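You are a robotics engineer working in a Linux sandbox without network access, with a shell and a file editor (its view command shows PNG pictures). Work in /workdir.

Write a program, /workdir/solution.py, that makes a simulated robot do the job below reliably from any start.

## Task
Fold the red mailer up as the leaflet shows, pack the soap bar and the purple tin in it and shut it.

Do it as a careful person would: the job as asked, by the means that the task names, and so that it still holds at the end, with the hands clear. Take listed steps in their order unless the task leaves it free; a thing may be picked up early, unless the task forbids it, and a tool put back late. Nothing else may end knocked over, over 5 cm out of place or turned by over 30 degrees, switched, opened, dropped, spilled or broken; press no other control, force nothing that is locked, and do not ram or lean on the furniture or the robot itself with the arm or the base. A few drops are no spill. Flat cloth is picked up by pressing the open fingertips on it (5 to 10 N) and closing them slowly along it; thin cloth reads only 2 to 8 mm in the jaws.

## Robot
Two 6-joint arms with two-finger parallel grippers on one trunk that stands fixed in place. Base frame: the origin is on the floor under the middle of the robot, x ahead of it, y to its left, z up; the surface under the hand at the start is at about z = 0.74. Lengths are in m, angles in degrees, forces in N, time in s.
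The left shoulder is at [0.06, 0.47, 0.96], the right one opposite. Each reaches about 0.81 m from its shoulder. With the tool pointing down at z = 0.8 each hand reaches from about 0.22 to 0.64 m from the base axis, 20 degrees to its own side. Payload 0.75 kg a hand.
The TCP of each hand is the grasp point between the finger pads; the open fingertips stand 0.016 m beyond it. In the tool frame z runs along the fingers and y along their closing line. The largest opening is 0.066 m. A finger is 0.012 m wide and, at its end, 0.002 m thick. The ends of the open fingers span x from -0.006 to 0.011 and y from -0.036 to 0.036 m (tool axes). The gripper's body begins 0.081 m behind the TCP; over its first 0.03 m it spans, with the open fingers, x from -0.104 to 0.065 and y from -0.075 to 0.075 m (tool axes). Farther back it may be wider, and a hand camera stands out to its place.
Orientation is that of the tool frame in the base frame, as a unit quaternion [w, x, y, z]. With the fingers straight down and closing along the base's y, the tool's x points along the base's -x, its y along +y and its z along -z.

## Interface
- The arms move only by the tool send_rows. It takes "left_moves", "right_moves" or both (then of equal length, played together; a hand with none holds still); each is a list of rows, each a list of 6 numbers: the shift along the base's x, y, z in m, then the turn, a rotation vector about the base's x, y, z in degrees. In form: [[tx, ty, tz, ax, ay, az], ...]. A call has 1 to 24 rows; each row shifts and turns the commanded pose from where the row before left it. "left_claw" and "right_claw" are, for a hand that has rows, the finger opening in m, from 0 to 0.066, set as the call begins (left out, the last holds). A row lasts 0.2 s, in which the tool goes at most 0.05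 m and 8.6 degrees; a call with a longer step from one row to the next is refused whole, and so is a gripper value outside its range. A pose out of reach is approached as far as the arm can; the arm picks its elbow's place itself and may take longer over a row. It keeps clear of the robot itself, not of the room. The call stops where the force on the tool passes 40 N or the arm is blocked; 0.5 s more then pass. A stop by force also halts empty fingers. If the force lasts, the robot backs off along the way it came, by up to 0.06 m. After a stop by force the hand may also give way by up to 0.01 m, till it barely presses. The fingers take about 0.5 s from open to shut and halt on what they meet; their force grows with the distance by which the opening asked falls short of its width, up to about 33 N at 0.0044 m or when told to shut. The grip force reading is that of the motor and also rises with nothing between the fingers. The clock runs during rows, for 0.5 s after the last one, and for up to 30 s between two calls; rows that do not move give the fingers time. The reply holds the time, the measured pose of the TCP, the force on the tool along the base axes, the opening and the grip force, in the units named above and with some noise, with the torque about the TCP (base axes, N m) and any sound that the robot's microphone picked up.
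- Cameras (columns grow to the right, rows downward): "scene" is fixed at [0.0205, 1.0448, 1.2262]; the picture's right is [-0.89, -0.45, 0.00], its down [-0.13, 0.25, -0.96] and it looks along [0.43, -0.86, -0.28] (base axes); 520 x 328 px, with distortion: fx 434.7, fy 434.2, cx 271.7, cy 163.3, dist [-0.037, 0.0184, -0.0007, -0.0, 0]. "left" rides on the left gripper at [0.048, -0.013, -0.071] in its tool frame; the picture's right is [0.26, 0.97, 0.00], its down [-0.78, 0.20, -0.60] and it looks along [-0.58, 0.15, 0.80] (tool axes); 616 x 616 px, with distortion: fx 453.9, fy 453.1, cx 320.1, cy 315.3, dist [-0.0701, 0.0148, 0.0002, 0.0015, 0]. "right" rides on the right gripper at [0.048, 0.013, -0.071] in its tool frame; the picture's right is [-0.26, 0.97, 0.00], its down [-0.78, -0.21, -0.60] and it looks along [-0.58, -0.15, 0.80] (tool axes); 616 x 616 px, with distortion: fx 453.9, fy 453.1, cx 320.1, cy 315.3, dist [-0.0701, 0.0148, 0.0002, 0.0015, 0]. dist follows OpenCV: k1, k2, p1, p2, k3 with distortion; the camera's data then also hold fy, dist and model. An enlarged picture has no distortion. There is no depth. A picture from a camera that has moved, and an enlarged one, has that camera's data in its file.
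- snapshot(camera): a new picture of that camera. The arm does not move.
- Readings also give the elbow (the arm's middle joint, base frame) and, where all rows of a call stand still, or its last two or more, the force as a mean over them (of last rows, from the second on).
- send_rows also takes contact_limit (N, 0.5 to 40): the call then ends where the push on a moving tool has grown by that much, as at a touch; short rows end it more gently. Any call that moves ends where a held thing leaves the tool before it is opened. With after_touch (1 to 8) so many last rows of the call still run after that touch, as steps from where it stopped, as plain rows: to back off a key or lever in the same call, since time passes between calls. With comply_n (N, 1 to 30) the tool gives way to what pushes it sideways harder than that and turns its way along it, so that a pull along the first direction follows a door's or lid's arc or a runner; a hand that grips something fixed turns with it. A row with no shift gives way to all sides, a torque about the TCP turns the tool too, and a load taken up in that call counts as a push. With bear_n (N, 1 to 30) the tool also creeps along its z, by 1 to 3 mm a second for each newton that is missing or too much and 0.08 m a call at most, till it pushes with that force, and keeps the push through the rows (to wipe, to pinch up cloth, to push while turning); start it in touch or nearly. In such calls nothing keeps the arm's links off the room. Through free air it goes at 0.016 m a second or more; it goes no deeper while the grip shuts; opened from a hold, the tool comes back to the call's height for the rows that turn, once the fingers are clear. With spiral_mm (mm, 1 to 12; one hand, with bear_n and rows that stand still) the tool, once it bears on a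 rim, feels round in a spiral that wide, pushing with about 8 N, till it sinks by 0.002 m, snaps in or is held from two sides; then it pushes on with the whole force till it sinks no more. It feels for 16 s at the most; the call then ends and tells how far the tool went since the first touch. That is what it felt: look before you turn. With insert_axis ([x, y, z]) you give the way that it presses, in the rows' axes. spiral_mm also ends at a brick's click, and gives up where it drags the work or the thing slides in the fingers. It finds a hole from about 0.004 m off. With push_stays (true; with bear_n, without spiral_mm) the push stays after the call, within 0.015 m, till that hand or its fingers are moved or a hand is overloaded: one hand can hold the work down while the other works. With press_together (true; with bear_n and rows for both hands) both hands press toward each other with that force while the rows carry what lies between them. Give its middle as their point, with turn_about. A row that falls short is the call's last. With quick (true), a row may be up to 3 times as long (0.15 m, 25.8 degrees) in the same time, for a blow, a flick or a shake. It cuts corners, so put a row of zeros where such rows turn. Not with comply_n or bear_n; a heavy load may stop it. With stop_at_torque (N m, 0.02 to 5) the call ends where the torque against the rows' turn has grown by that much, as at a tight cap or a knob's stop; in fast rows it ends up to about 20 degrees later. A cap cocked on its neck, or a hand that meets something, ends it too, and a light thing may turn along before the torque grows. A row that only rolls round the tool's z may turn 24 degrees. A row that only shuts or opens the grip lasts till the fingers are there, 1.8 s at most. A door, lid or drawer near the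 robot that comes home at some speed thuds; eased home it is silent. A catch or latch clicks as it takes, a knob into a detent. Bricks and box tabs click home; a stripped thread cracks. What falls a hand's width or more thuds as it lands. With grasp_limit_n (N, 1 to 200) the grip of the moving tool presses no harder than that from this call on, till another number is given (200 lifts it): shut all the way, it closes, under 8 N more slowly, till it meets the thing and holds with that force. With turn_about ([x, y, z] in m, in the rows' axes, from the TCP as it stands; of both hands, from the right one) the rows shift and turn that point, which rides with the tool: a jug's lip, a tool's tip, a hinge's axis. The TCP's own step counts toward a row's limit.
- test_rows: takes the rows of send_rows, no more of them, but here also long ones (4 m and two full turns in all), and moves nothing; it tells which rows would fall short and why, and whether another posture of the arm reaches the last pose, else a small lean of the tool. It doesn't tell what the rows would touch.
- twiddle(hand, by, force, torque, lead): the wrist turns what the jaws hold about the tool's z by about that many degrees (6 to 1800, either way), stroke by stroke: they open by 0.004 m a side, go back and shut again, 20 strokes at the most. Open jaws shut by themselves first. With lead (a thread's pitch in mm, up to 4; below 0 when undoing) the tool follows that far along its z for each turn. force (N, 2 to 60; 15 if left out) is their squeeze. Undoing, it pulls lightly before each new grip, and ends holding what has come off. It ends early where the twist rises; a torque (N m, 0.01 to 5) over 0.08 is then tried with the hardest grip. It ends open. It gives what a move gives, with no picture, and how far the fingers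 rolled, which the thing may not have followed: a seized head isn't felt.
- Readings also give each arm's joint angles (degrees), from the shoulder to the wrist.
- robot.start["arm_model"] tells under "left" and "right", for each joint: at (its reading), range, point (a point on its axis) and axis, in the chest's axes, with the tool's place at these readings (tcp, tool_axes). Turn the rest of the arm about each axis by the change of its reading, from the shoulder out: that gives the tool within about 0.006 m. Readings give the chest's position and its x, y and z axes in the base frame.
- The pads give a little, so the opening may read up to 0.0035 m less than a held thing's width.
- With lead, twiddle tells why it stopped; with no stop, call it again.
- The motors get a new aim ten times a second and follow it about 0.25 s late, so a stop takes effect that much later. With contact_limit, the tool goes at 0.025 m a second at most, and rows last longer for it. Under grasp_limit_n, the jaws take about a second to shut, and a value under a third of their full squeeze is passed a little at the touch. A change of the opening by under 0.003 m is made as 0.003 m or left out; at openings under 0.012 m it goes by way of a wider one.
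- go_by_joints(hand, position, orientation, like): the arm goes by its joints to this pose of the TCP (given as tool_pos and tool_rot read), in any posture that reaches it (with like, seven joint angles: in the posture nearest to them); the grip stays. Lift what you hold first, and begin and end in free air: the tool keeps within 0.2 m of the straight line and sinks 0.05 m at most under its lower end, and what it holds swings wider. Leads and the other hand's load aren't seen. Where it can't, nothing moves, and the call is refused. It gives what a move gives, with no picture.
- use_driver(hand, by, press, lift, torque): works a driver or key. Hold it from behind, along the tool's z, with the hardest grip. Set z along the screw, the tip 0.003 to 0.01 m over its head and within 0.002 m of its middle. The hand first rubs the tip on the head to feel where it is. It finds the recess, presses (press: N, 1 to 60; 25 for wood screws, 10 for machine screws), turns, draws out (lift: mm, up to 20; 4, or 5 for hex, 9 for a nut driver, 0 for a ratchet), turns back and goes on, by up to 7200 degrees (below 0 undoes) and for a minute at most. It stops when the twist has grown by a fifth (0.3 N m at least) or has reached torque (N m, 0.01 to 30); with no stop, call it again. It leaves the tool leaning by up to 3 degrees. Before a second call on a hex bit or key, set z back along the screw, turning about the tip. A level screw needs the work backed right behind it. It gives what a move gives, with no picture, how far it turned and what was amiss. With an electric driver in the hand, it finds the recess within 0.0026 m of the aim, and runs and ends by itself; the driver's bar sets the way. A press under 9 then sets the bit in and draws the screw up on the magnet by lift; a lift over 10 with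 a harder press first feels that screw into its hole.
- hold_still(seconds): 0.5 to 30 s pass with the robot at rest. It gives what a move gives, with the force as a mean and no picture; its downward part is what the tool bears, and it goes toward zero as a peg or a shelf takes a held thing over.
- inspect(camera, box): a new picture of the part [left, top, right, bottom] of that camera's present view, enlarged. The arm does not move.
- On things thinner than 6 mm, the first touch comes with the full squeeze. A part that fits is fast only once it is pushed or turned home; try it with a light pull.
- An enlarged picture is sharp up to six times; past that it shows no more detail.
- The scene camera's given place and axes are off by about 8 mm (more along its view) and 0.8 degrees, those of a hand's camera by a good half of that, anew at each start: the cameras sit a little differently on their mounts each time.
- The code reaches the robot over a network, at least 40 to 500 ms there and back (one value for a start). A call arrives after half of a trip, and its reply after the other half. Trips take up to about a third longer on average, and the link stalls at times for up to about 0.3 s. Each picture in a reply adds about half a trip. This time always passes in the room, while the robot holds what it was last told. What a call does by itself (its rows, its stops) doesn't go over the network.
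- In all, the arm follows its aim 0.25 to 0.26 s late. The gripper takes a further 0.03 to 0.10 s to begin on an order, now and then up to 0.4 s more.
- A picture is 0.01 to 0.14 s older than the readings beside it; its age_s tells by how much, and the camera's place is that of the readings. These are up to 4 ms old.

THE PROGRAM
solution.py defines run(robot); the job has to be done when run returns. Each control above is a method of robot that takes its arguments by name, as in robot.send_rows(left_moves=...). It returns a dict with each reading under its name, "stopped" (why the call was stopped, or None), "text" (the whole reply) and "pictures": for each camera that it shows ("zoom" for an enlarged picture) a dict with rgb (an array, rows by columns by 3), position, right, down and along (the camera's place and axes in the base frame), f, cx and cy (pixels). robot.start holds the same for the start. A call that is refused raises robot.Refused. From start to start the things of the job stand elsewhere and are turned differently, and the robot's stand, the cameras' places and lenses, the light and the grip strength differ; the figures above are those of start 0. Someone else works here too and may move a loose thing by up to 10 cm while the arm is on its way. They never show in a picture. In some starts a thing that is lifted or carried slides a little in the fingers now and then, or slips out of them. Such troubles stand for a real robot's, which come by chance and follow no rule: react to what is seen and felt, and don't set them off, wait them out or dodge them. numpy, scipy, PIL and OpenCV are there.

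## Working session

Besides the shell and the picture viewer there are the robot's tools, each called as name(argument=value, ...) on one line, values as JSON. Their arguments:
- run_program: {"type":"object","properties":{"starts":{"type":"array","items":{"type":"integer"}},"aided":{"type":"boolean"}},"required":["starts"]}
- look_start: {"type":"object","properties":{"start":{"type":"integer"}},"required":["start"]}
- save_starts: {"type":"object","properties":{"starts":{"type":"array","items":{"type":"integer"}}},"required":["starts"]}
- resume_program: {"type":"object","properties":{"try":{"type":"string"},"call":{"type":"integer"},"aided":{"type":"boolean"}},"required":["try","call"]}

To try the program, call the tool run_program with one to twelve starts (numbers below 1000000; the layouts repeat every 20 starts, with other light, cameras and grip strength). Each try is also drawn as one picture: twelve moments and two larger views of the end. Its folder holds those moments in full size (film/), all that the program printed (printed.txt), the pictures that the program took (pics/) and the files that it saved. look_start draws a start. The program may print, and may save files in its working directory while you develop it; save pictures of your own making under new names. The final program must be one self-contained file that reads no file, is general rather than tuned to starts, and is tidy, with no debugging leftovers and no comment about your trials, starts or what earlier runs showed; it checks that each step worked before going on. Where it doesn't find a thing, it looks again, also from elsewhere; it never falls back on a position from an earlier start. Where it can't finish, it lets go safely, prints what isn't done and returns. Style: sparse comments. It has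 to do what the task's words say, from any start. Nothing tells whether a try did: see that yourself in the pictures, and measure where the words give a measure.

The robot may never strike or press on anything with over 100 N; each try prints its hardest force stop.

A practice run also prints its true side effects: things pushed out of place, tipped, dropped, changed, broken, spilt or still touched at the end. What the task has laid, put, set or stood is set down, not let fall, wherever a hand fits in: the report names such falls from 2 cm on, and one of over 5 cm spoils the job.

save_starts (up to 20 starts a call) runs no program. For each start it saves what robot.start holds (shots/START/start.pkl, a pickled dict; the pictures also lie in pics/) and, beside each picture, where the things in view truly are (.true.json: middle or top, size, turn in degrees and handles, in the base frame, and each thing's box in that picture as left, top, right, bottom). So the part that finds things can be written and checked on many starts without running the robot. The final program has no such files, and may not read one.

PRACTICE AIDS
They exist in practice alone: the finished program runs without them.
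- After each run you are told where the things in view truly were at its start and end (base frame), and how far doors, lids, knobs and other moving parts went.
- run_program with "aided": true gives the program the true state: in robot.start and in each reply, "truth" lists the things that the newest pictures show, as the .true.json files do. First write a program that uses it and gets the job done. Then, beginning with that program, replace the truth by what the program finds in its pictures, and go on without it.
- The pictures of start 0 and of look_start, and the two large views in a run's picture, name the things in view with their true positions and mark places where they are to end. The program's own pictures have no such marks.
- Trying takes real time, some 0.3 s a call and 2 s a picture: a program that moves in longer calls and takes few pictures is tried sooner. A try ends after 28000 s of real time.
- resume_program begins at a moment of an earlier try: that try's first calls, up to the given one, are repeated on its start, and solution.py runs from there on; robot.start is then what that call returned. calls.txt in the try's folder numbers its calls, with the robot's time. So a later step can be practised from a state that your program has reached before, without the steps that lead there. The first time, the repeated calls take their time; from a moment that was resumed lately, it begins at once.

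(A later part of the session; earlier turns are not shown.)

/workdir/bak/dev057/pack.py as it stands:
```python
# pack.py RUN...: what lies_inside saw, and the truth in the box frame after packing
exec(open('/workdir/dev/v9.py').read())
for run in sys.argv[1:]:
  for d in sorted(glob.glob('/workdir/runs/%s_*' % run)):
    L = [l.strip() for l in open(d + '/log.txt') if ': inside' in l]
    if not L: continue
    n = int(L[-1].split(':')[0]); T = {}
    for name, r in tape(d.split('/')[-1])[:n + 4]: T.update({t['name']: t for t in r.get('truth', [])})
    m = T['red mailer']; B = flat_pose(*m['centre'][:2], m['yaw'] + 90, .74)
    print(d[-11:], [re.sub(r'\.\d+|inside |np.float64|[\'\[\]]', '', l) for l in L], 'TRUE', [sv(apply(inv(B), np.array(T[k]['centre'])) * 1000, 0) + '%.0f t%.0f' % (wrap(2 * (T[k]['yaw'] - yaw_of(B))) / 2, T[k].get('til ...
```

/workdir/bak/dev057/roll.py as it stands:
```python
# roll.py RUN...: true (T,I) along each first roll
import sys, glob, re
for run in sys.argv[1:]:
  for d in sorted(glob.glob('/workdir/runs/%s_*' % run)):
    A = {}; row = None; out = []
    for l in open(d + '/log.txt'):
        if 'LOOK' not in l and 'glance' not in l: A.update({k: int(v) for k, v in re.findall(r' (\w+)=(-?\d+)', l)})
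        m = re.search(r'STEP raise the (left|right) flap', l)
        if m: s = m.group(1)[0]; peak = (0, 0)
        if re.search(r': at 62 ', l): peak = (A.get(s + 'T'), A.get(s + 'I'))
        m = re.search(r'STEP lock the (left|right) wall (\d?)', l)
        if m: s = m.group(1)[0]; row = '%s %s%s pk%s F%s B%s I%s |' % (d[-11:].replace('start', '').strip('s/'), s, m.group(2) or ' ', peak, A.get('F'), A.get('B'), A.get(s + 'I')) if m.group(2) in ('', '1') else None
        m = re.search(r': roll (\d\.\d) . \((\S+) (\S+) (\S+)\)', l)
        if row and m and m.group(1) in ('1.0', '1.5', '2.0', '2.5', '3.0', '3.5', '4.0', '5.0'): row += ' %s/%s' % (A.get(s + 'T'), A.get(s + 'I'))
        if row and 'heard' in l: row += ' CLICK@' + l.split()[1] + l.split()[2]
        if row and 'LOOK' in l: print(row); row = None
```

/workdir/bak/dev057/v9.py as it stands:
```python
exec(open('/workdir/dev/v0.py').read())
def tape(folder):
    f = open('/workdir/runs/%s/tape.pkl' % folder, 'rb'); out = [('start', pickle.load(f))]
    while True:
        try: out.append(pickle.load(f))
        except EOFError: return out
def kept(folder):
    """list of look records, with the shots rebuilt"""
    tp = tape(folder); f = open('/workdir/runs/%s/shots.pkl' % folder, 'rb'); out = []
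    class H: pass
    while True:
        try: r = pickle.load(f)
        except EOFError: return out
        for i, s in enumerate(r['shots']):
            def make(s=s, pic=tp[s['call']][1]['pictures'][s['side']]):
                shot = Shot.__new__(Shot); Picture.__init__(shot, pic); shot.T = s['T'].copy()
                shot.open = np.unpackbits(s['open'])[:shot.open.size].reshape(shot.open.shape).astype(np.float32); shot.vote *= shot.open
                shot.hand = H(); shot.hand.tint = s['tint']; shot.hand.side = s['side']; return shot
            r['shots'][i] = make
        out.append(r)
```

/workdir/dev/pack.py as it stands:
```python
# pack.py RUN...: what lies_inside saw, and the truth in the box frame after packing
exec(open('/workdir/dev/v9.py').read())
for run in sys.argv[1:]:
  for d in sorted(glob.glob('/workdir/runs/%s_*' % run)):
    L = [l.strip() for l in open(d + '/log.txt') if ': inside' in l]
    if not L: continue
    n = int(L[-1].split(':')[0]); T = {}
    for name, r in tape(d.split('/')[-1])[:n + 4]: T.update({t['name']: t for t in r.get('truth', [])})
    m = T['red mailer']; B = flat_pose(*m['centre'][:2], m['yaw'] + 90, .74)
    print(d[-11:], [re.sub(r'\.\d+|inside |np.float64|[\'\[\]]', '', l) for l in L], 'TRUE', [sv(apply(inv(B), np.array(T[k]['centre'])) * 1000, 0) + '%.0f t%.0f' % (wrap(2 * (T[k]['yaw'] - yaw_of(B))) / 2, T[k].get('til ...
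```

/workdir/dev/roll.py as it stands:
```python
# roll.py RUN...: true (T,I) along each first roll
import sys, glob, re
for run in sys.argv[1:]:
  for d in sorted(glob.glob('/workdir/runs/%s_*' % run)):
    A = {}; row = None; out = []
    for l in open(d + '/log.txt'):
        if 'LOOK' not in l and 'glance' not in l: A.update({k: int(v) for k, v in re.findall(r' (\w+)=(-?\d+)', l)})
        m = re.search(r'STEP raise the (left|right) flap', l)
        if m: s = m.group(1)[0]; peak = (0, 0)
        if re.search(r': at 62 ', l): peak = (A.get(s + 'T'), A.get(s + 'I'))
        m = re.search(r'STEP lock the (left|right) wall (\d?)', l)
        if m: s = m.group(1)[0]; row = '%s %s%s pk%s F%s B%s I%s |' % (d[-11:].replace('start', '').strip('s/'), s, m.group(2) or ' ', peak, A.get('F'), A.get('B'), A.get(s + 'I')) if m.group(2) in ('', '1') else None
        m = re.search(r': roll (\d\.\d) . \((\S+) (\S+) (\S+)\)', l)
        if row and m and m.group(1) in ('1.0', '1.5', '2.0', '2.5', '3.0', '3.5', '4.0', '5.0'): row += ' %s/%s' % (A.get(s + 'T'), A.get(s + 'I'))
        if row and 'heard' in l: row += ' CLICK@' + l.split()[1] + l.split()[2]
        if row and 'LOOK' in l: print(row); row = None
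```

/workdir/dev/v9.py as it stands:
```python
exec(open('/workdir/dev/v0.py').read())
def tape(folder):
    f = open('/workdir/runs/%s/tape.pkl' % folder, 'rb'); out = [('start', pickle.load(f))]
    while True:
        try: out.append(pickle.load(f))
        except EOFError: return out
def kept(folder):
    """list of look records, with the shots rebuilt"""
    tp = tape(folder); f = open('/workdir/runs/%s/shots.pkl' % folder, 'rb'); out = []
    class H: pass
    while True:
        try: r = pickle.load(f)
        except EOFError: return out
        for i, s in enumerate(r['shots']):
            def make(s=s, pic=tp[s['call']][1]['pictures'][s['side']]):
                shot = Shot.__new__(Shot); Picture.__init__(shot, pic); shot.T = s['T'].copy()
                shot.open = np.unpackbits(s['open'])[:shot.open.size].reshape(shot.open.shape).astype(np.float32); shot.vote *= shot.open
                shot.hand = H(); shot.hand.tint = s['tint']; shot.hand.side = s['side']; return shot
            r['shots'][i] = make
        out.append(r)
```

View /tmp/m.png

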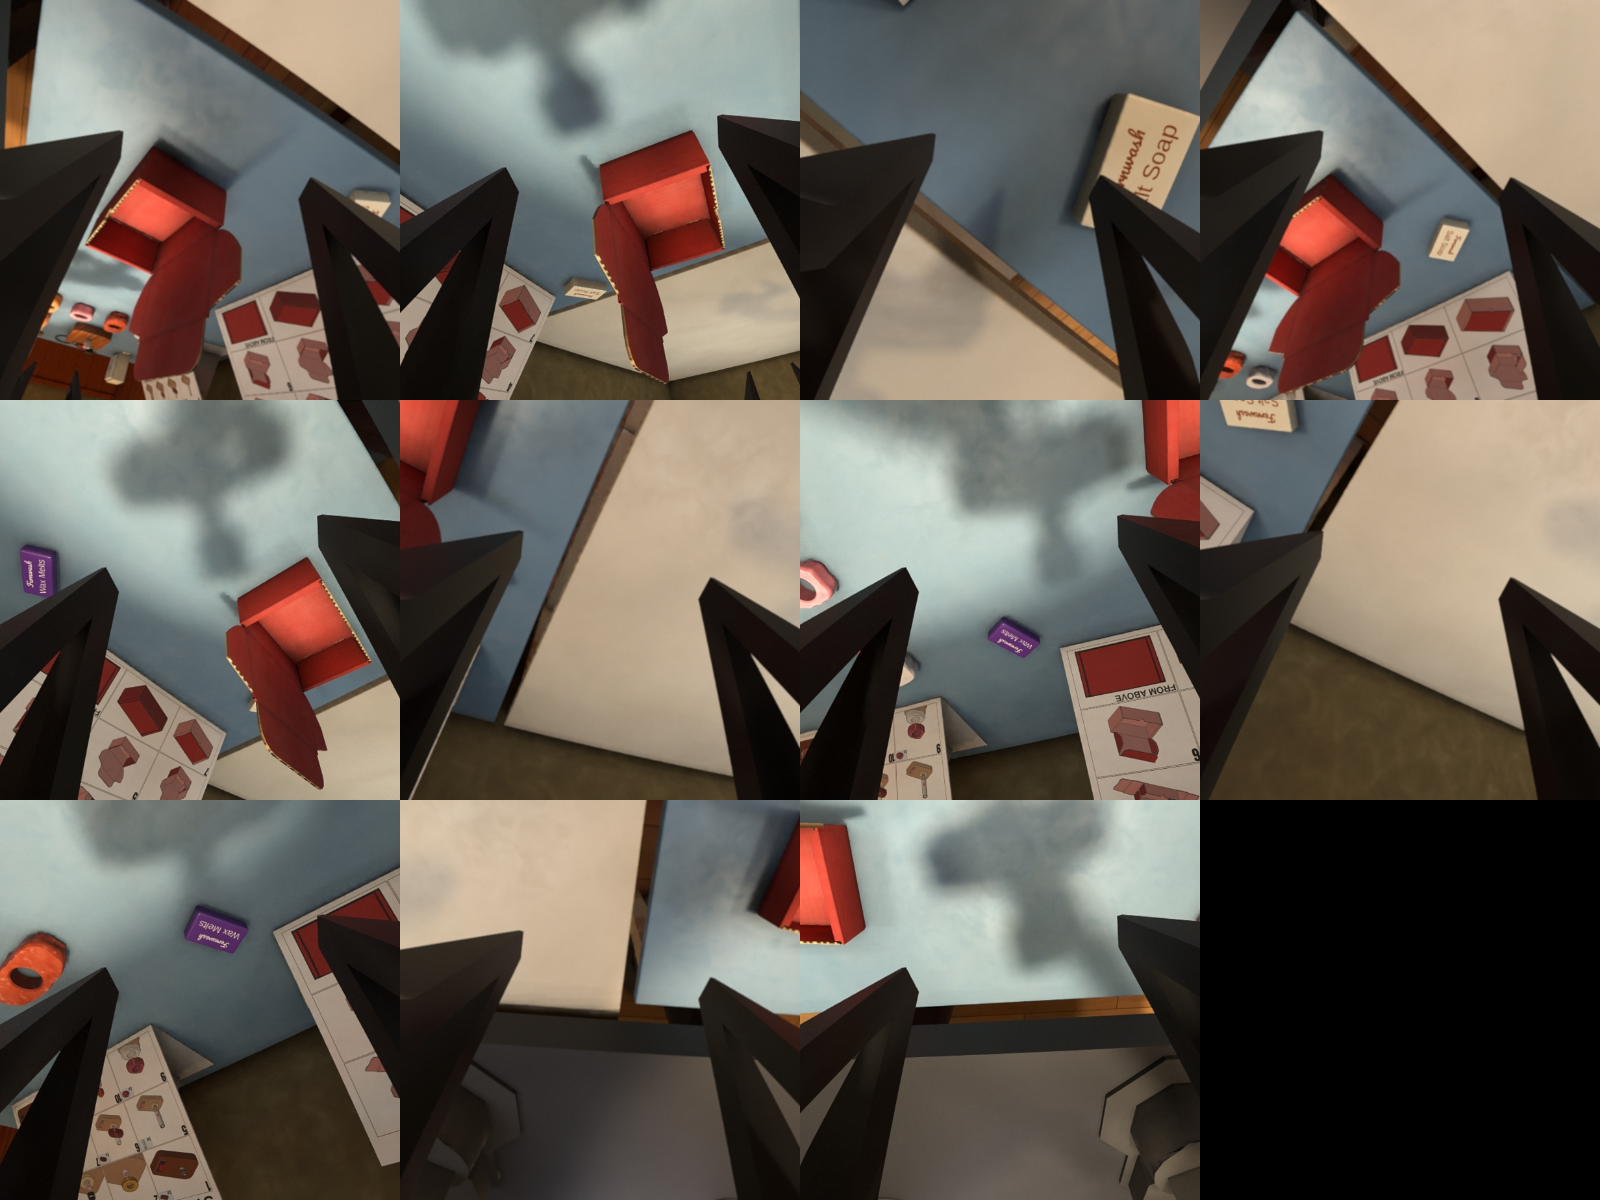

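```bash
cd /workdir && cat dev/shape.py | sed -n 1,130p; cat dev/box.py
```

```text
def both_halves(half):
    return half + [(u, -v) for u, v in half[::-1]]


OUTLINES = {'floor': both_halves([(-54, 88.3), (54, 88.3)]), 'front': both_halves([(-108.5, 84.8), (-54, 84.8)]),
            'back': both_halves([(54, 84.8), (109, 84.8)]), 'lid': both_halves([(109, 76.9), (213.5, 76.9)]),
            'tuck': both_halves([(213.5, 71.5), (241, 71.5), (251, 69), (258, 62), (261, 52)])}
for _name, _outline in {'front ear': [(-106.8, 84.8), (-105, 110), (-91, 135), (-60, 135), (-56, 131), (-56, 84.8)],
                        'back ear': [(106.8, 84.8), (105, 110), (91, 135), (60, 135), (56, 131), (56, 84.8)],
                        'outer': [(-54.3, 88.3), (-54.3, 143.4), (54.3, 143.4), (54.3, 88.3)],
                        'top': [(-50.5, 143.4), (-50.3, 150), (50.3, 150), (50.5, 143.4)],
                        'inner': [(-50.3, 150), (-48, 202.5), (48, 202.5), (50.3, 150)],
                        'wing': [(111, 76.9), (114, 88), (122, 100), (137, 112), (154, 122), (190, 122), (205, 76.9)]}.items():
    OUTLINES['left ' + _name], OUTLINES['right ' + _name] = _outline, [(u, -v) for u, v in _outline]
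SLOTS = [[(a * u, b * v) for u, v in ((17, 79.2), (39.5, 79.2), (39.5, 83.8), (17, 83.8))] for a in (1, -1) for b in (1, -1)]
PANELS = list(OUTLINES)


def sides_of(outline):
    """Ends and outward normal of each side of a convex outline."""
    corners = np.array(outline, float)
    for a, b in zip(corners, np.roll(corners, -1, 0)):
        out = unit((b[1] - a[1], a[0] - b[0]))
        yield a, b, out * np.sign(out @ (a - corners.mean(0)))


def creased(panel, a, b):
    lines = [(np.array(p), axis) for name, (parent, p, axis) in HINGES.items() if panel in (name, parent)]
    return any(abs((e - p) @ (axis[1], axis[0])) + abs((a - b) @ (axis[1], axis[0])) < 0.1 for p, axis in lines for e in (a,))


class Shape:
    """The mailer's panels as slabs, with points along the rims of their red faces."""

    def __init__(self):
        self.planes = np.tile([0.0, 0, 1, -1], (len(PANELS), 12, 1))
        self.red = np.ones((len(PANELS), 12), bool)
        rim, inside = [], []
        for k, name in enumerate(PANELS):
            self.planes[k, :2] = (0, 0, 1, -BOARD / 1000), (0, 0, -1, 0)
            edges = list(sides_of(OUTLINES[name]))
            for i, (a, b, out) in enumerate(edges):
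                self.planes[k, 2 + i] = (*out, 0, -(out @ a) / 1000)
                self.red[k, 2 + i] = creased(name, a, b)
            slots = [(a, b, -out) for slot in SLOTS for a, b, out in sides_of(slot)] if name == 'floor' else []
            for i, (a, b, out) in enumerate(edges + slots):
                n = max(1, int(np.linalg.norm(b - a) / 5))
                for p in a + (b - a) * ((np.arange(n) + 0.5) / n)[:, None]:
                    if not (p[0] < -108 and abs(p[1]) < 12 or abs(p[1]) > 202 and 17 < abs(p[0]) < 40):
                        rim += [(k, *p, w, *out, i >= len(edges)) for w in ((BOARD,) if i >= len(edges) else (0, BOARD))]
            grid = np.stack(np.meshgrid(np.arange(-100, 260, 16.0), np.arange(-192, 200, 16.0)), -1).reshape(-1, 2)
            inside += [(k, *p, BOARD / 2) for p in grid if all((p - a) @ out < 0 for a, _, out in edges)]
        rim, inside = np.array(rim), np.array(inside)
        self.panel, self.point, self.slot = rim[:, 0].astype(int), rim[:, 1:4] / 1000, rim[:, 6] > 0
        self.out = np.c_[rim[:, 4:6], np.zeros(len(rim))]
        self.inside = inside[:, 0].astype(int), inside[:, 1:] / 1000
        self.corners = [np.c_[OUTLINES[name], np.full(len(OUTLINES[name]), BOARD / 2)] / 1000 for name in PANELS]

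    def distance(self, frames, points):
        """About how near the points come to the mailer."""
        return min((apply(inv(T), points) @ planes[:, :3].T + planes[:, 3]).max(1).min() for T, planes in zip(frames, self.planes))

    def cast(self, frames, eye, rays):
        """For each ray: how far it gets, whether it meets a red face, and that face's normal."""
        far, red, facing = np.full(len(rays), np.inf), np.zeros(len(rays), bool), np.zeros((len(rays), 3))
        for T, planes, colour in zip(frames, self.planes, self.red):
            normals = planes[:, :3] @ T[:3, :3].T
            slope = rays @ normals.T
            t = -(normals @ (eye - T[:3, 3]) + planes[:, 3]) / np.where(slope == 0, 1e-9, slope)
            enter = np.where(slope < 0, t, -np.inf)
            side, near = enter.argmax(1), enter.max(1)
            hit = (near > 0) & (near < np.where(slope < 0, np.inf, t).min(1)) & (near < far)
            far[hit], red[hit], facing[hit] = near[hit], colour[side[hit]], normals[side[hit]]
        return far, red, facing


def placed(frames, panel, points):
    return np.einsum('nij,nj->ni', frames[panel, :3, :3], points) + frames[panel, :3, 3]


SHAPE = Shape()


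class Picture(View):
    """A view with its colours sorted: how red each pixel is, and how surely it is or is not the mailer."""

    def __init__(self, pic):
        super().__init__(pic)
        r, g, b = np.moveaxis(cv2.GaussianBlur(self.rgb.astype(np.float32), (0, 0), 0.7), -1, 0)
        self.redness = np.clip(np.minimum(r - 2 * g + b, r - b), 0, None)
        self.is_red = (self.redness > 22) & (self.redness > 0.09 * (r + g + b))
        clear = (b > r * 1.02) & (b > 45) | (r + g + b > 360)
        self.vote = np.where(self.is_red, 1, np.where(clear, -1, -0.25)).astype(np.float32)
        self.open = np.ones(r.shape, np.float32)

    def hide(self, points):
        """Leave out what lies behind a convex part of the robot."""
        local = apply(inv(self.T), points)
        local = (local[:, None] + (local - local[:, None]) * np.linspace(0, 1, 9)[:, None, None, None]).reshape(-1, 3)
        local = local[local[:, 2] > 0.012]
        if len(local):
            cv2.fillConvexPoly(self.open, cv2.convexHull(np.round(self.pixels(local)).astype(np.int32)), 0)
            self.vote *= self.open

    def sample(self, img, px):
        if not px.size:
            return np.zeros(px.shape[:-1])
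        return cv2.remap(img, px.astype(np.float32).reshape(len(px), -1, 2), None, cv2.INTER_LINEAR).reshape(px.shape[:-1])

    def rims(self, frames, only=None):
        """Rim points of red faces in this picture, their pixels, the way out, and whether another red face lies beyond."""
        S, eye = SHAPE, self.T[:3, 3]
        ids = np.arange(len(S.panel)) if only is None else np.flatnonzero(only)
        p = placed(frames, S.panel[ids], S.point[ids])
        px = self.project(p)
        seen = (self.sample(self.open, px) > 0.99) & ((p - eye) @ self.T[:3, 2] > 0.04)
        if not seen.any():
            return ids[seen], px[seen], px[seen], seen[seen]
        ids, p, px = ids[seen], p[seen], px[seen]
        axes = frames[S.panel[ids], :3, :3]
        out = np.einsum('nij,nj->ni', axes, S.out[ids])
        run, ray = np.cross(axes[:, :, 2], out), p - eye
        far = np.linalg.norm(ray, axis=1)
        across = np.cross(run, ray)
        across *= (np.where((across * out).sum(1) < 0, -1, 1) / np.linalg.norm(across, axis=1))[:, None]
        nudge = across * (far * 1.3 / self.K[0, 0])[:, None]
        depth, red, facing = (a.reshape(3, len(ids), *a.shape[1:]) for a in S.cast(frames, eye, np.vstack([ray + k * nudge for k in (-1, 1, 3)])))
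        step = ((facing[0] * facing).sum(2) < 0.8) & (depth * far > far + 0.006)


# Mailer, in mm on the flat blank: u toward the lid, v to the left, origin in the middle of the floor.
BOARD = 3.0
HINGES = {'front': ('floor', (-54, 0), (0, 1, 0)), 'back': ('floor', (54, 0), (0, -1, 0)),
          'lid': ('back', (109, 0), (0, -1, 0)), 'tuck': ('lid', (213.5, 0), (0, -1, 0))}
for _side, _s in (('left ', 1), ('right ', -1)):
    for _name, _parent, _v in (('front ear', 'front', 84.8), ('back ear', 'back', 84.8), ('outer', 'floor', 88.3),
                               ('top', _side + 'outer', 143.4), ('inner', _side + 'top', 150), ('wing', 'lid', 76.9)):
        HINGES[_side + _name] = (_parent, (0, _s * _v), (_s, 0, 0))


def hinge_turn(name, deg):
    _, (u, v), axis = HINGES[name]
    return about(np.array([u, v, BOARD / 2]) / 1000, axis, deg)


class Mailer:
    def __init__(self, place):
        self.place = place
        self.angle = dict.fromkeys(HINGES, 0.0)
        self.locked = set()

    def frame(self, panel='floor', angles=None):
        if panel == 'floor':
            return self.place
        return self.frame(HINGES[panel][0], angles) @ hinge_turn(panel, (angles or {}).get(panel, self.angle[panel]))

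    def frames(self):
        return np.array([self.frame(panel) for panel in PANELS])

    def crease(self, name):
        T, (_, (u, v), axis) = self.frame(name), HINGES[name]
        return apply(T, np.array([u, v, BOARD / 2]) / 1000), T[:3, :3] @ axis

    def at(self, u, v, w, panel='floor', angles=None):
        return apply(self.frame(panel, angles), np.array([u, v, w]) / 1000)

    def way(self, u, v, w):
        return self.place[:3, :3] @ np.array([u, v, w], float)

    def tool(self, toward, tilt, look):
        return self.place[:3, :3] @ aim(leaning(toward, tilt), heading(look))
```

```bash
cd /workdir && grep -n -E "item |inside|grasp|TROUBLE|STEP pack|draw|aside|held|astride \|" runs/057_start42/log.txt | cut -c1-190 | head -60; python3 dev/roll.py 057 | cut -c1-220; python3 dev/pack.py 057 | cut -c1-200
```

```text
5:38: grasp 50 (np.float64(0.9888433388461977), 0.0, <<run_path>.Hand object at 0x7fad619eae40>, 1, 17, 0)
7:45: item soap bar was (0.373 0.130 0.740) 81 seen (0.373 0.131 0.740) 81 true (0.372 0.132 0.740) 81
9:50: item soap bar was (0.373 0.131 0.740) 81 seen (0.373 0.131 0.740) 81 true (0.372 0.132 0.740) 81
11:51: astride | l (-158 82 8) e(0 -1 1) F(0 -2 0) w58.0 box (0 -0) 0.1   
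12:53: held | l (-153 79 23) e(1 -1 -3) F(0 0 -2) w41.4 box (0 -0) 0.1   
13:53: aside soap bar (0.600 0.154 0.740) 119.99999999999999
211:391: astride | l (-20 129 4) e(-2 1 -0) F(-6 6 25) w0.0 | r (83 -98 111) e(-0 -1 -1) F(1 2 2) w65.8 box (1 -0) -0.2   
329:559: STEP pack the soap bar 
330:559: grasp 5 (np.float64(0.35974576095914335), 0.0, <<run_path>.Hand object at 0x7fad619eae40>, -1, 17, 0)
332:563: item soap bar was (0.600 0.154 0.740) 120 seen (0.598 0.155 0.740) 120 true (0.597 0.158 0.740) 120
334:568: item soap bar was (0.598 0.155 0.740) 120 seen none true (0.541 0.151 0.740) 122
335:580: grasp 5 (np.float64(0.7311922695797269), 0.0, <<run_path>.Hand object at 0x7fad619eae40>, -1, 17, 0)
337:584: item soap bar was (0.542 0.148 0.740) 122 seen (0.542 0.148 0.740) 122 true (0.541 0.151 0.740) 122
339:588: item soap bar was (0.542 0.148 0.740) 122 seen (0.546 0.143 0.740) 122 true (0.541 0.151 0.740) 122
340:589: grasp 6 (np.float64(0.7868257273366931), 0.0, <<run_path>.Hand object at 0x7fad619eae40>, -1, 17, 0)
342:598: item soap bar was (0.546 0.143 0.740) 122 seen (0.542 0.148 0.740) 122 true (0.541 0.151 0.740) 122
344:603: item soap bar was (0.542 0.148 0.740) 122 seen (0.546 0.143 0.740) 122 true (0.541 0.151 0.740) 122
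345:604: grasp 6 (np.float64(0.7868257273366931), 0.0, <<run_path>.Hand object at 0x7fad619eae40>, -1, 17, 0)
347:610: item soap bar was (0.546 0.143 0.740) 122 seen (0.542 0.148 0.740) 122 true (0.541 0.151 0.740) 122
349:615: item soap bar was (0.542 0.148 0.740) 122 seen (0.546 0.143 0.740) 122 true (0.541 0.151 0.740) 122
350:616: grasp 6 (np.float64(0.7868257273366931), 0.0, <<run_path>.Hand object at 0x7fad619eae40>, -1, 17, 0)
352:622: item soap bar was (0.546 0.143 0.740) 122 seen (0.542 0.148 0.740) 122 true (0.541 0.151 0.740) 122
354:626: item soap bar was (0.542 0.148 0.740) 122 seen (0.546 0.143 0.740) 122 true (0.541 0.151 0.740) 122
355:627: grasp 6 (np.float64(0.7868257273366931), 0.0, <<run_path>.Hand object at 0x7fad619eae40>, -1, 17, 0)
357:633: item soap bar was (0.546 0.143 0.740) 122 seen (0.541 0.148 0.740) 121 true (0.541 0.151 0.740) 122
359:638: item soap bar was (0.541 0.148 0.740) 121 seen (0.546 0.142 0.740) 122 true (0.541 0.151 0.740) 122
360:639: TROUBLE the soap bar could not be picked up
362:646: STEP pack the soap bar 1
363:646: grasp 6 (np.float64(0.7876453242540872), 0.0, <<run_path>.Hand object at 0x7fad619eae40>, -1, 17, 0)
365:653: item soap bar was (0.546 0.142 0.740) 122 seen (0.542 0.148 0.740) 122 true (0.541 0.151 0.740) 122
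367:658: item soap bar was (0.542 0.148 0.740) 122 seen (0.546 0.143 0.740) 122 true (0.541 0.151 0.740) 122
368:659: grasp 6 (np.float64(0.7831730231712176), 0.0, <<run_path>.Hand object at 0x7fad619eae40>, -1, 17, 0)
370:666: item soap bar was (0.546 0.143 0.740) 122 seen (0.542 0.148 0.740) 122 true (0.541 0.151 0.740) 122
372:669: item soap bar was (0.542 0.148 0.740) 122 seen (0.545 0.142 0.740) 122 true (0.541 0.151 0.740) 122
373:670: grasp 6 (np.float64(0.760008434293893), 0.0, <<run_path>.Hand object at 0x7fad619eae40>, -1, 17, 0)
375:676: item soap bar was (0.545 0.142 0.740) 122 seen (0.542 0.148 0.740) 122 true (0.541 0.151 0.740) 122
377:681: item soap bar was (0.542 0.148 0.740) 122 seen (0.546 0.142 0.740) 122 true (0.541 0.151 0.740) 122
378:682: grasp 6 (np.float64(0.7876453242540872), 0.0, <<run_path>.Hand object at 0x7fad619eae40>, -1, 17, 0)
380:690: item soap bar was (0.546 0.142 0.740) 122 seen (0.542 0.148 0.740) 122 true (0.541 0.151 0.740) 122
382:693: item soap bar was (0.542 0.148 0.740) 122 seen (0.546 0.142 0.740) 122 true (0.541 0.151 0.740) 122
383:694: grasp 6 (np.float64(0.7876453242540872), 0.0, <<run_path>.Hand object at 0x7fad619eae40>, -1, 17, 0)
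385:702: item soap bar was (0.546 0.142 0.740) 122 seen (0.542 0.148 0.740) 122 true (0.541 0.151 0.740) 122
387:707: item soap bar was (0.542 0.148 0.740) 122 seen (0.546 0.142 0.740) 122 true (0.541 0.151 0.740) 122
388:708: grasp 6 (np.float64(0.7876453242540872), 0.0, <<run_path>.Hand object at 0x7fad619eae40>, -1, 17, 0)
390:714: item soap bar was (0.546 0.142 0.740) 122 seen (0.542 0.148 0.740) 122 true (0.541 0.151 0.740) 122
392:717: item soap bar was (0.542 0.148 0.740) 122 seen (0.542 0.148 0.740) 122 true (0.541 0.151 0.740) 122
394:718: astride | l (150 176 7) e(1 -1 0) F(-3 3 2) w58.0 box (0 -0) 0.4   
395:720: held | l (146 181 26) e(1 0 0) F(5 -3 -2) w41.4 box (0 -0) 0.4   
404:736: inside soap bar ('(-0.2 28.3)', np.float64(179.79129258695474))
407:739: STEP pack the purple tin 
408:739: grasp 11 (np.float64(0.0632420378923416), 0.0, <<run_path>.Hand object at 0x7fad61359e50>, 1, 17, 0)
410:743: item purple tin was (0.486 -0.397 0.740) 26 seen (0.488 -0.398 0.740) 28 true (0.487 -0.398 0.740) 27
412:746: item purple tin was (0.488 -0.398 0.740) 28 seen (0.487 -0.398 0.740) 27 true (0.487 -0.398 0.740) 27
414:747: astride | r (183 -371 7) e(0 0 0) F(-3 -1 1) w57.5 box (-0 -0) 0.2   
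415:749: held | r (177 -375 25) e(-0 0 -1) F(3 -0 -3) w41.4 box (-0 -0) 0.2   
424:764: inside purple tin ('(2.3 -31.1)', np.float64(-179.0121955531108))
433:780: astride | l (-28 84 43) e(-0 0 -1) F(-0 0 12) w8.5 box (-0 -1) 0.1   
444:794: astride | l (-28 81 43) e(0 1 -1) F(0 -1 12) w8.5 | r (55 -107 124) e(-0 0 1) F(-2 -2 1) w66.0 box (-1 -3) -0.4   
475:838: astride | l (57 107 124) e(1 0 0) F(-3 3 1) w65.5 | r (-26 -84 44) e(1 0 -0) F(-0 1 8) w8.5 box (-0 1) 0.2   
057_24 l  pk(0, 0) F87 B87 I22 | 7/26 18/37 36/38 50/38 79/37 97/33 97/40 97/54 CLICK@ease8
057_24 r  pk(0, 0) F88 B88 I20 | 11/25 27/34 44/35 62/35 98/35 98/37 98/43 98/52 CLICK@ease5
057_25 l  pk(0, 0) F86 B87 I20 | 8/25 21/34 40/35 55/36 72/36 93/32 94/40 97/54 CLICK@ease8
057_25 r  pk(0, 0) F88 B88 I22 | 13/32 25/37 41/38 54/38 98/38 98/38 98/44 98/50 CLICK@pinchr
057_27 l  pk(0, 0) F88 B87 I21 | 8/25 21/33 42/35 60/35 76/35 90/31 98/40 98/54 CLICK@ease3
057_27 r  pk(0, 0) F88 B88 I20 | 12/29 26/36 39/37 56/37 98/34 98/40 98/44 98/52 CLICK@pinchr
057_30 l  pk(0, 0) F88 B86 I18 | 11/24 24/30 38/32 58/32 77/32 94/30 98/44 98/53 CLICK@ease8
057_30 r  pk(0, 0) F88 B88 I18 | 9/24 26/31 46/31 68/32 82/32 98/30 98/45 98/54 CLICK@pinchr
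057_32 l  pk(0, 0) F87 B87 I20 | 10/26 26/33 40/36 57/36 82/37 85/34 98/40 98/56 CLICK@pinchl
057_32 r  pk(0, 0) F87 B88 I20 | 11/28 23/34 44/36 61/36 98/39 98/35 98/44 98/51 CLICK@pinchr
057_33 l  pk(0, 0) F87 B86 I21 | 7/26 23/36 38/37 62/37 77/37 94/32 96/37 97/54 CLICK@pinchl
057_33 r  pk(0, 0) F88 B88 I22 | 10/29 20/38 41/39 60/39 79/37 98/33 98/45 98/54
057_35 l  pk(0, 0) F86 B86 I8 | 18/8 32/13 50/14 74/14 94/14 92/17 97/27 98/55 CLICK@ease3
057_35 r  pk(0, 0) F88 B88 I19 | 12/25 26/32 44/33 61/33 79/32 84/35 98/45 98/54 CLICK@pinchr
057_37 l  pk(0, 0) F86 B86 I17 | 12/24 25/28 41/30 64/30 80/30 95/30 97/48 97/55 CLICK@ease8
057_37 r  pk(0, 0) F88 B88 I18 | 10/21 19/33 39/34 60/34 98/31 98/32 98/39 98/51 CLICK@ease8
057_38 l  pk(0, 0) F88 B87 I17 | 12/21 22/28 39/30 56/30 87/28 87/29 98/42 98/56 CLICK@ease8
057_38 r  pk(0, 0) F88 B88 I18 | 12/24 26/33 40/34 57/34 99/38 99/40 99/43 99/51
057_42 l  pk(0, 0) F85 B86 I19 | 8/21 16/29 32/35 53/35 73/34 83/29 90/34 96/54 CLICK@ease8
057_42 r  pk(0, 0) F87 B87 I23 | 6/27 18/40 36/42 52/42 90/42 98/38 98/43 98/50 CLICK@ease8
057_48 l  pk(0, 0) F85 B87 I21 | 8/26 25/35 41/36 59/36 80/36 86/34 95/40 97/53 CLICK@ease8
057_48 r  pk(0, 0) F88 B88 I16 | 8/22 20/31 40/31 58/31 79/30 95/25 99/39 99/49 CLICK@pinchr
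057_49 l  pk(0, 0) F87 B86 I22 | 10/30 22/38 36/39 57/39 71/40 98/41 98/45 98/52 CLICK@ease8
057_49 r  pk(0, 0) F88 B88 I22 | 7/27 19/38 37/39 60/39 94/43 98/37 98/43 98/50
057_49 r1 pk(0, 0) F88 B88 I60 | 94/60 94/60 94/60 67/39 78/46 71/45 72/45
057_start24 ['523: soap bar ((3 24), (179))', '548: purple tin ((3 -30), (179))'] TRUE ['(4 28 12)0 t0', '(7 -30 12)0 t0']
057_start25 ['565: soap bar ((4 27), (-179))', '592: purple tin ((1 -25), (179))'] TRUE ['(4 29 12)0 t0', '(5 -27 12)0 t0']
057_start27 ['532: soap bar ((4 27), (-179))', '566: purple tin ((3 -29), (178))'] TRUE ['(6 30 12)0 t0', '(10 -30 12)0 t0']
057_start30 ['553: soap bar ((4 28), (0))', '582: purple tin ((4 -30), (-178))'] TRUE ['(7 30 12)0 t0', '(6 -32 12)-2 t0']
057_start32 ['617: soap bar ((4 27), (178))', '645: purple tin ((0 -31), (179))'] TRUE ['(1 30 12)0 t0', '(4 -32 12)0 t0']
057_start33 ['553: soap bar ((5 24), (179))', '590: purple tin ((0 -30), (3))'] TRUE ['(5 26 12)0 t0', '(5 -31 12)1 t0']
057_start35 ['551: soap bar ((2 27), (179))', '584: purple tin ((5 -26), (-179))'] TRUE ['(3 30 12)0 t0', '(8 -28 12)0 t0']
057_start37 ['614: soap bar None', '634: soap bar None', '654: soap bar None', '674: soap bar None', '694: soap bar None', '714: soap bar None'] TRUE ['(141 149 9)-53 t0', '(239 -289 9)37 t0']
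057_start38 ['599: soap bar ((3 29), (-179))', '627: purple tin ((5 -25), (179))'] TRUE ['(6 32 12)1 t0', '(9 -27 12)1 t0']
057_start42 ['736: soap bar ((-0 28), (179))', '764: purple tin ((2 -31), (-179))'] TRUE ['(-0 29 12)0 t0', '(4 -32 12)0 t0']
057_start48 ['621: soap bar ((2 27), (-0))', '655: purple tin ((1 -28), (179))'] TRUE ['(3 30 12)0 t0', '(2 -31 12)-1 t0']
057_start49 ['695: soap bar ((3 27), (0))', '723: purple tin ((2 -30), (0))'] TRUE ['(5 29 12)0 t0', '(5 -32 12)-1 t0']
```

```bash
cd /workdir && awk -F: '$1>=495 && $1<=680' runs/057_start49/log.txt | cut -c1-175; grep -n -i click runs/057_start49/calls.txt | cut -c1-200 | head; grep -n "clicks" dev/hand.py
```

```text
495: alone r (-2.2 -82.3 37.9) e(-1 -1 -5) F(2 3 6) w27 box (1 0) 0.4 rT=98 rI=41  
496: roll 3.5 r (-2.2 -79.4 38.2) e(-1 -0 -2) F(-0 -0 1) w26 box (2 -0) -0.7 rI=37  
497: roll 4.0 r (-1.5 -76.7 36.4) e(-1 1 1) F(-2 -4 5) w26 box (2 1) -0.8 rI=43  
498: roll 4.5 r (-1.2 -75.0 31.2) e(-0 2 1) F(-0 -1 5) w29 box (2 1) -0.8 rI=45  
499: roll 5.0 r (-0.5 -75.0 25.2) e(1 2 1) F(-1 -1 2) w30 box (2 -0) -0.5 rI=50  
500: roll 6.0 r (3.7 -73.6 20.3) e(5 2 7) F(-2 -5 10) w32 box (2 2) 1.2 rI=53  
501: pinch r (3.6 -72.3 21.8) e(5 7 8) F(1 -2 9) w24 box (-0 6) 3.5 lid=3 rO=89 rI=62  
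502: pinch r (2.6 -75.0 23.4) e(4 7 9) F(3 4 3) w23 box (-3 3) 4.9 rT=96 rI=65  
503: pinch r (2.0 -77.2 23.6) e(3 7 10) F(2 5 3) w22 box (-4 1) 4.9   
504: pinch r (1.9 -77.7 22.8) e(3 7 9) F(2 6 3) w22 box (-4 1) 4.9 rT=95 rI=66  
505: ease 8 r (2.4 -78.8 19.9) e(3 6 9) F(-1 -1 23) w23 box (-4 -0) 4.9   
506: ease 5 r (2.4 -79.0 18.8) e(3 6 11) F(-4 -3 25) w24 box (-4 -0) 4.9 lid=2  
507: ease 3 r (2.6 -78.8 18.6) e(4 6 14) F(-6 -8 27) w24 box (-4 -0) 4.9   
509: open r (1.7 -83.0 22.3) e(3 2 3) F(1 1 -1) w24 box (-5 -4) 8.1 lid=-0 rT=97 rI=63  
510: off | r (-19 -88 86) e(-0 -3 -3) F(2 4 -1) w24.4 box (-15 -21) 1.7 tilt 21 rT=94 rI=60  
513: LOOK 0.78 (0.337 -0.024) -5.3 err (0 0) 0.4 rFe=94/89 rBe=93/89 rO=64/52 rT=47/58 rI=54/38
515: glance 0.69 (0.337 -0.024) -5.3 err (0 0) 0.0 
516: go | l (-27 86 45) e(-0 1 1) F(-2 3 1) w29.9   
520: clamp | l (-28 83 44) e(-1 -2 0) F(2 -2 10) w8.7 box (-0 -3) 0.4 lI=100  
521: glance 0.63 (0.335 -0.027) -5.1 err (0 1) 0.3 
522: go | l (-12 105 44) e(-1 -1 0) F(1 -5 2) w8.7   
524: LOOK 0.69 (0.351 -0.008) -6.7 err (-1 -3) 0.1 rFe=94/89 rBe=93/89 rO=63/52 rT=46/58 rI=53/38
524: STEP lock the right wall 1
530: glance 0.71 (0.351 -0.008) -6.8 err (-1 -3) 0.2 
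531: go | l (-10 22 13) e(-1 -0 0) F(-2 4 2) w0.0   
533: glance 0.71 (0.351 -0.008) -6.7 err (-1 -2) 0.2 
535: go | r (-1 -154 36) e(-0 -1 -0) F(-3 -1 2) w36.8   
535: open | l (-10 24 5) e(-0 1 0) F(-4 5 25) w0.0 | r (-1 -154 36) e(-0 -1 -0) F(-3 -1 2) w36.8 box (-1 -2) 0.2 lI=99  
536: roll 0.5 r (-0.9 -122.8 49.1) e(0 0 1) F(-1 -1 2) w43 box (-1 -2) 0.2   
537: roll 1.0 r (-2.5 -90.7 54.1) e(-1 0 -0) F(-1 -3 -2) w40 box (-1 -2) 0.2 rO=77  
538: roll 1.5 r (-3.1 -86.3 49.6) e(-2 -0 -3) F(-0 -3 -2) w40 box (-1 -2) 0.2 rO=81  
539: roll 2.0 r (-2.2 -83.7 47.1) e(-1 -1 -3) F(-1 -2 -0) w36 box (-1 -2) 0.3 rO=85  
540: roll 2.5 r (-0.6 -81.7 45.5) e(0 -1 -1) F(-1 -1 -2) w32 box (-1 -2) 0.3 rO=88 rT=67 rI=39  
541: roll 3.0 r (0.0 -81.3 43.2) e(1 -0 0) F(-0 -3 -3) w26 box (-1 -2) 0.3 rFe=90 rBe=90 rO=90 rT=78 rI=46  
545: alone r (1.2 -76.6 49.2) e(2 4 6) F(1 -0 -0) w27 box (0 19) 0.5 rFe=89 rO=67 rT=71 rI=45  
546: roll 3.5 r (2.7 -74.1 51.3) e(4 5 12) F(-2 -3 6) w27 box (2 24) 0.2 rFe=91 rO=66  
547: roll 4.0 r (3.7 -69.7 55.1) e(5 8 19) F(-4 -9 22) w27 box (3 27) -0.4 rFe=102 rBe=100 rO=67 rT=72  
548: roll 4.5 r (4.6 -65.4 55.6) e(6 12 25) F(-5 -13 33) w30 box (5 32) -0.7 F=89 B=89 rFe=111 rBe=110 rO=69 rI=44  
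549: TROUBLE stopped in row 1 (right hand): the force on the tool passed its limit at 43 N (the readings are from after the stop); the commanded pose is now the measured one
555: LOOK 0.73 (0.360 0.029) -8.6 err (1 1) 0.7 rO=71/52 rT=46/58 rI=53/38
566: grasp 27 (np.float64(0.05731495201587677), 0.0, <<run_path>.Hand object at 0x7f37b04ede50>, -1, 17, 0)
568: go | r (105 -283 59) e(-1 1 -0) F(1 1 1) w58.0   
572: item soap bar was (0.417 -0.283 0.740) 69 seen none true (0.600 0.162 0.740) 0
577: grasp 11 (np.float64(0.6913594035886355), 0.35, <<run_path>.Hand object at 0x7f37b0d96e40>, -1, 17, -14)
579: go | l (197 177 59) e(0 1 1) F(-6 2 1) w57.4   
583: item soap bar was (0.597 0.160 0.740) 1 seen (0.598 0.161 0.740) 0 true (0.600 0.162 0.740) 0
584: go | l (206 170 32) e(-1 -0 1) F(-5 2 2) w57.4   
588: item soap bar was (0.598 0.161 0.740) 0 seen (0.598 0.161 0.740) 0 true (0.600 0.162 0.740) 0
589: go | l (216 165 10) e(0 -1 3) F(-7 4 3) w57.7   
590: astride | l (217 164 10) e(1 -2 3) F(-9 4 4) w57.7 box (1 1) 0.2 rO=52 rT=58 rI=38  
592: held | l (209 169 24) e(-1 -1 -2) F(5 -4 -3) w43.8 box (1 1) 0.2   
592: aside soap bar (0.608 0.162 0.740) 0.0
593: glance 0.45 (0.361 0.030) -8.8 err (0 -1) 0.5 
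594: carried | l (211 166 42) e(-2 0 -1) F(-5 3 -0) w43.8 box (0 -1) 0.5   
595: glance 0.55 (0.360 0.030) -8.5 err (1 -0) 0.1 
596: go | l (218 166 30) e(-1 0 -1) F(-6 3 1) w43.8   
597: go | l (226 167 13) e(0 0 0) F(-6 4 1) w43.8   
597: low | l (226 167 13) e(0 0 0) F(-6 4 1) w43.8 box (1 -0) 0.1   
598: down | l (227 168 5) e(1 1 -2) F(-1 2 6) w41.5 box (1 -0) 0.1   
600: off | l (198 163 106) e(1 -0 4) F(7 -4 0) w50.5 box (1 -1) 0.6   
603: LOOK 0.67 (0.361 0.029) -8.6 err (-0 0) 0.7 rO=72/52 rT=44/58 rI=52/38
605: glance 0.53 (0.361 0.030) -8.5 err (0 -1) 0.2 
606: go | l (-28 85 43) e(-1 0 -1) F(-2 3 1) w29.9   
611: clamp | l (-25 83 46) e(2 -2 2) F(1 -1 12) w8.7 box (2 -2) 0.5 lI=101  
612: glance 0.61 (0.365 0.039) -8.0 err (-1 -12) -0.0 
612: TROUBLE the mailer has moved
618: LOOK 0.71 (0.362 0.027) -8.2 err (-1 1) 0.3 rO=71/52 rT=43/58 rI=50/38
620: glance 0.61 (0.362 0.028) -8.2 err (0 -0) 0.5 
621: go | l (-27 87 42) e(-0 2 -2) F(-2 4 0) w29.9   
625: clamp | l (-28 85 43) e(-1 -0 -1) F(2 -1 11) w8.7 box (-0 -1) 0.3   
626: glance 0.57 (0.362 0.027) -7.9 err (-0 -0) 0.0 
627: go | l (-36 46 43) e(-1 1 -1) F(-2 6 4) w8.7   
630: LOOK 0.72 (0.351 -0.010) -6.6 err (-0 -0) 0.3 rO=70/52 rT=42/58 rI=49/38
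630: STEP lock the right wall 2
636: glance 0.79 (0.351 -0.010) -6.6 err (-1 -1) 0.4 
637: go | l (-9 22 12) e(-0 0 -1) F(-2 4 1) w0.0   
639: glance 0.77 (0.351 -0.011) -6.5 err (-1 -0) 0.4 
641: go | r (-1 -153 37) e(0 -0 1) F(-1 -2 2) w36.0   
641: open | l (-10 24 5) e(-0 1 0) F(-4 4 24) w0.0 | r (-1 -153 37) e(0 -0 1) F(-1 -2 2) w36.0 box (-1 -0) 0.4 lI=100 rO=50  
642: roll 0.5 r (0.0 -123.3 49.6) e(1 0 1) F(-1 -1 3) w43 box (-1 -0) 0.4   
643: roll 1.0 r (-2.6 -90.4 55.5) e(-2 0 1) F(1 -2 -3) w40 box (-1 -0) 0.4 rO=76  
644: roll 1.5 r (-2.9 -86.8 49.9) e(-2 -1 -3) F(0 -1 -2) w40 box (-1 -0) 0.4 rO=77  
645: roll 2.0 r (-1.4 -83.8 47.6) e(-0 -1 -2) F(-0 -2 -3) w36 box (-1 -0) 0.4 rO=83  
646: roll 2.5 r (-1.0 -81.9 46.0) e(0 -1 -0) F(1 -3 -2) w32 box (-1 -0) 0.4 rO=85 rT=66 rI=40  
647: roll 3.0 r (-0.7 -79.7 44.6) e(0 1 2) F(-2 -3 -0) w27 box (-1 -0) 0.4 rO=90 rT=75 rI=44  
651: alone r (0.7 -76.2 48.2) e(2 5 5) F(-0 -0 -1) w27 box (0 14) 0.5 rFe=90 rBe=90 rO=74 rT=72  
652: roll 3.5 r (1.7 -74.1 50.3) e(3 5 11) F(-0 -4 7) w27 box (1 17) 0.8 rO=73  
653: roll 4.0 r (2.8 -68.1 52.6) e(4 10 17) F(-3 -6 20) w28 box (2 19) 0.2 F=92 rFe=112 rBe=92 rO=79 rT=68 rI=49  
654: roll 4.5 r (3.0 -65.6 52.9) e(4 11 23) F(-4 -9 28) w28 box (2 19) 0.2 rFe=115 rO=81  
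655: roll 5.0 r (3.3 -60.8 52.6) e(4 16 28) F(-6 -8 34) w28 box (2 19) 0.2 rFe=120 rO=87 rT=61 rI=57  
656: roll 6.0 r (4.1 -54.6 44.6) e(5 21 31) F(-1 -1 32) w33 box (2 19) 0.2 rFe=118 rBe=101 rO=91 rT=38 rI=87  
658: pinch r (-1.4 -77.6 14.3) e(-0 1 0) F(-1 1 0) w22 box (-5 1) 5.1 tilt 2 rFe=89 rBe=89 rO=89 rT=83 rI=83 rW=3  
660: pinch r (-2.2 -81.9 12.5) e(-1 0 -2) F(1 3 -2) w16 box (2 3) 1.4 rO=90 rT=70 rI=109  
661: pinch r (-2.3 -85.8 11.7) e(-1 -1 -2) F(1 4 -2) w11 box (1 -2) 2.0   
662: pinch r (-2.1 -85.9 12.0) e(-1 -1 -2) F(1 2 -0) w8 box (4 -1) 0.3 rT=70  
663: ease 8 r (-1.7 -86.4 7.7) e(-1 -1 -3) F(1 2 12) w9 box (4 -2) 0.5 rT=81 rI=100 ['heard: click, click'] 
665: open r (1.1 -83.6 10.4) e(2 1 2) F(-0 -0 -2) w25 box (6 -0) 0.3 rI=98  
666: off | r (-19 -86 77) e(-0 -1 -2) F(2 3 -2) w24.9 box (6 -0) 0.3   
669: LOOK 0.74 (0.358 -0.012) -6.3 err (-1 0) 0.4 rO=90
669: ==== ck 17 lock the right wall t=1342 cpu=38
669: STEP pack the soap bar 
669: grasp 5 (np.float64(0.3216936019986196), 0.0, <<run_path>.Hand object at 0x7f37b0d96e40>, 1, 17, 0)
671: go | l (216 201 61) e(2 2 1) F(-6 3 0) w57.7   
675: item soap bar was (0.608 0.162 0.740) 0 seen (0.608 0.162 0.740) 1 true (0.610 0.164 0.740) 1
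676: go | l (222 201 32) e(-0 1 1) F(-6 3 0) w57.7   
679: item soap bar was (0.608 0.162 0.740) 1 seen (0.608 0.162 0.740) 1 true (0.610 0.164 0.740) 1
680: go | l (229 200 6) e(-0 -0 -1) F(-6 4 2) w57.7   
680: astride | l (229 200 6) e(-0 -0 -1) F(-6 4 2) w57.7 box (-1 0) 0.4   
172:        self.clicks = 0
234:        self.clicks += 'click' in reply['text']
```

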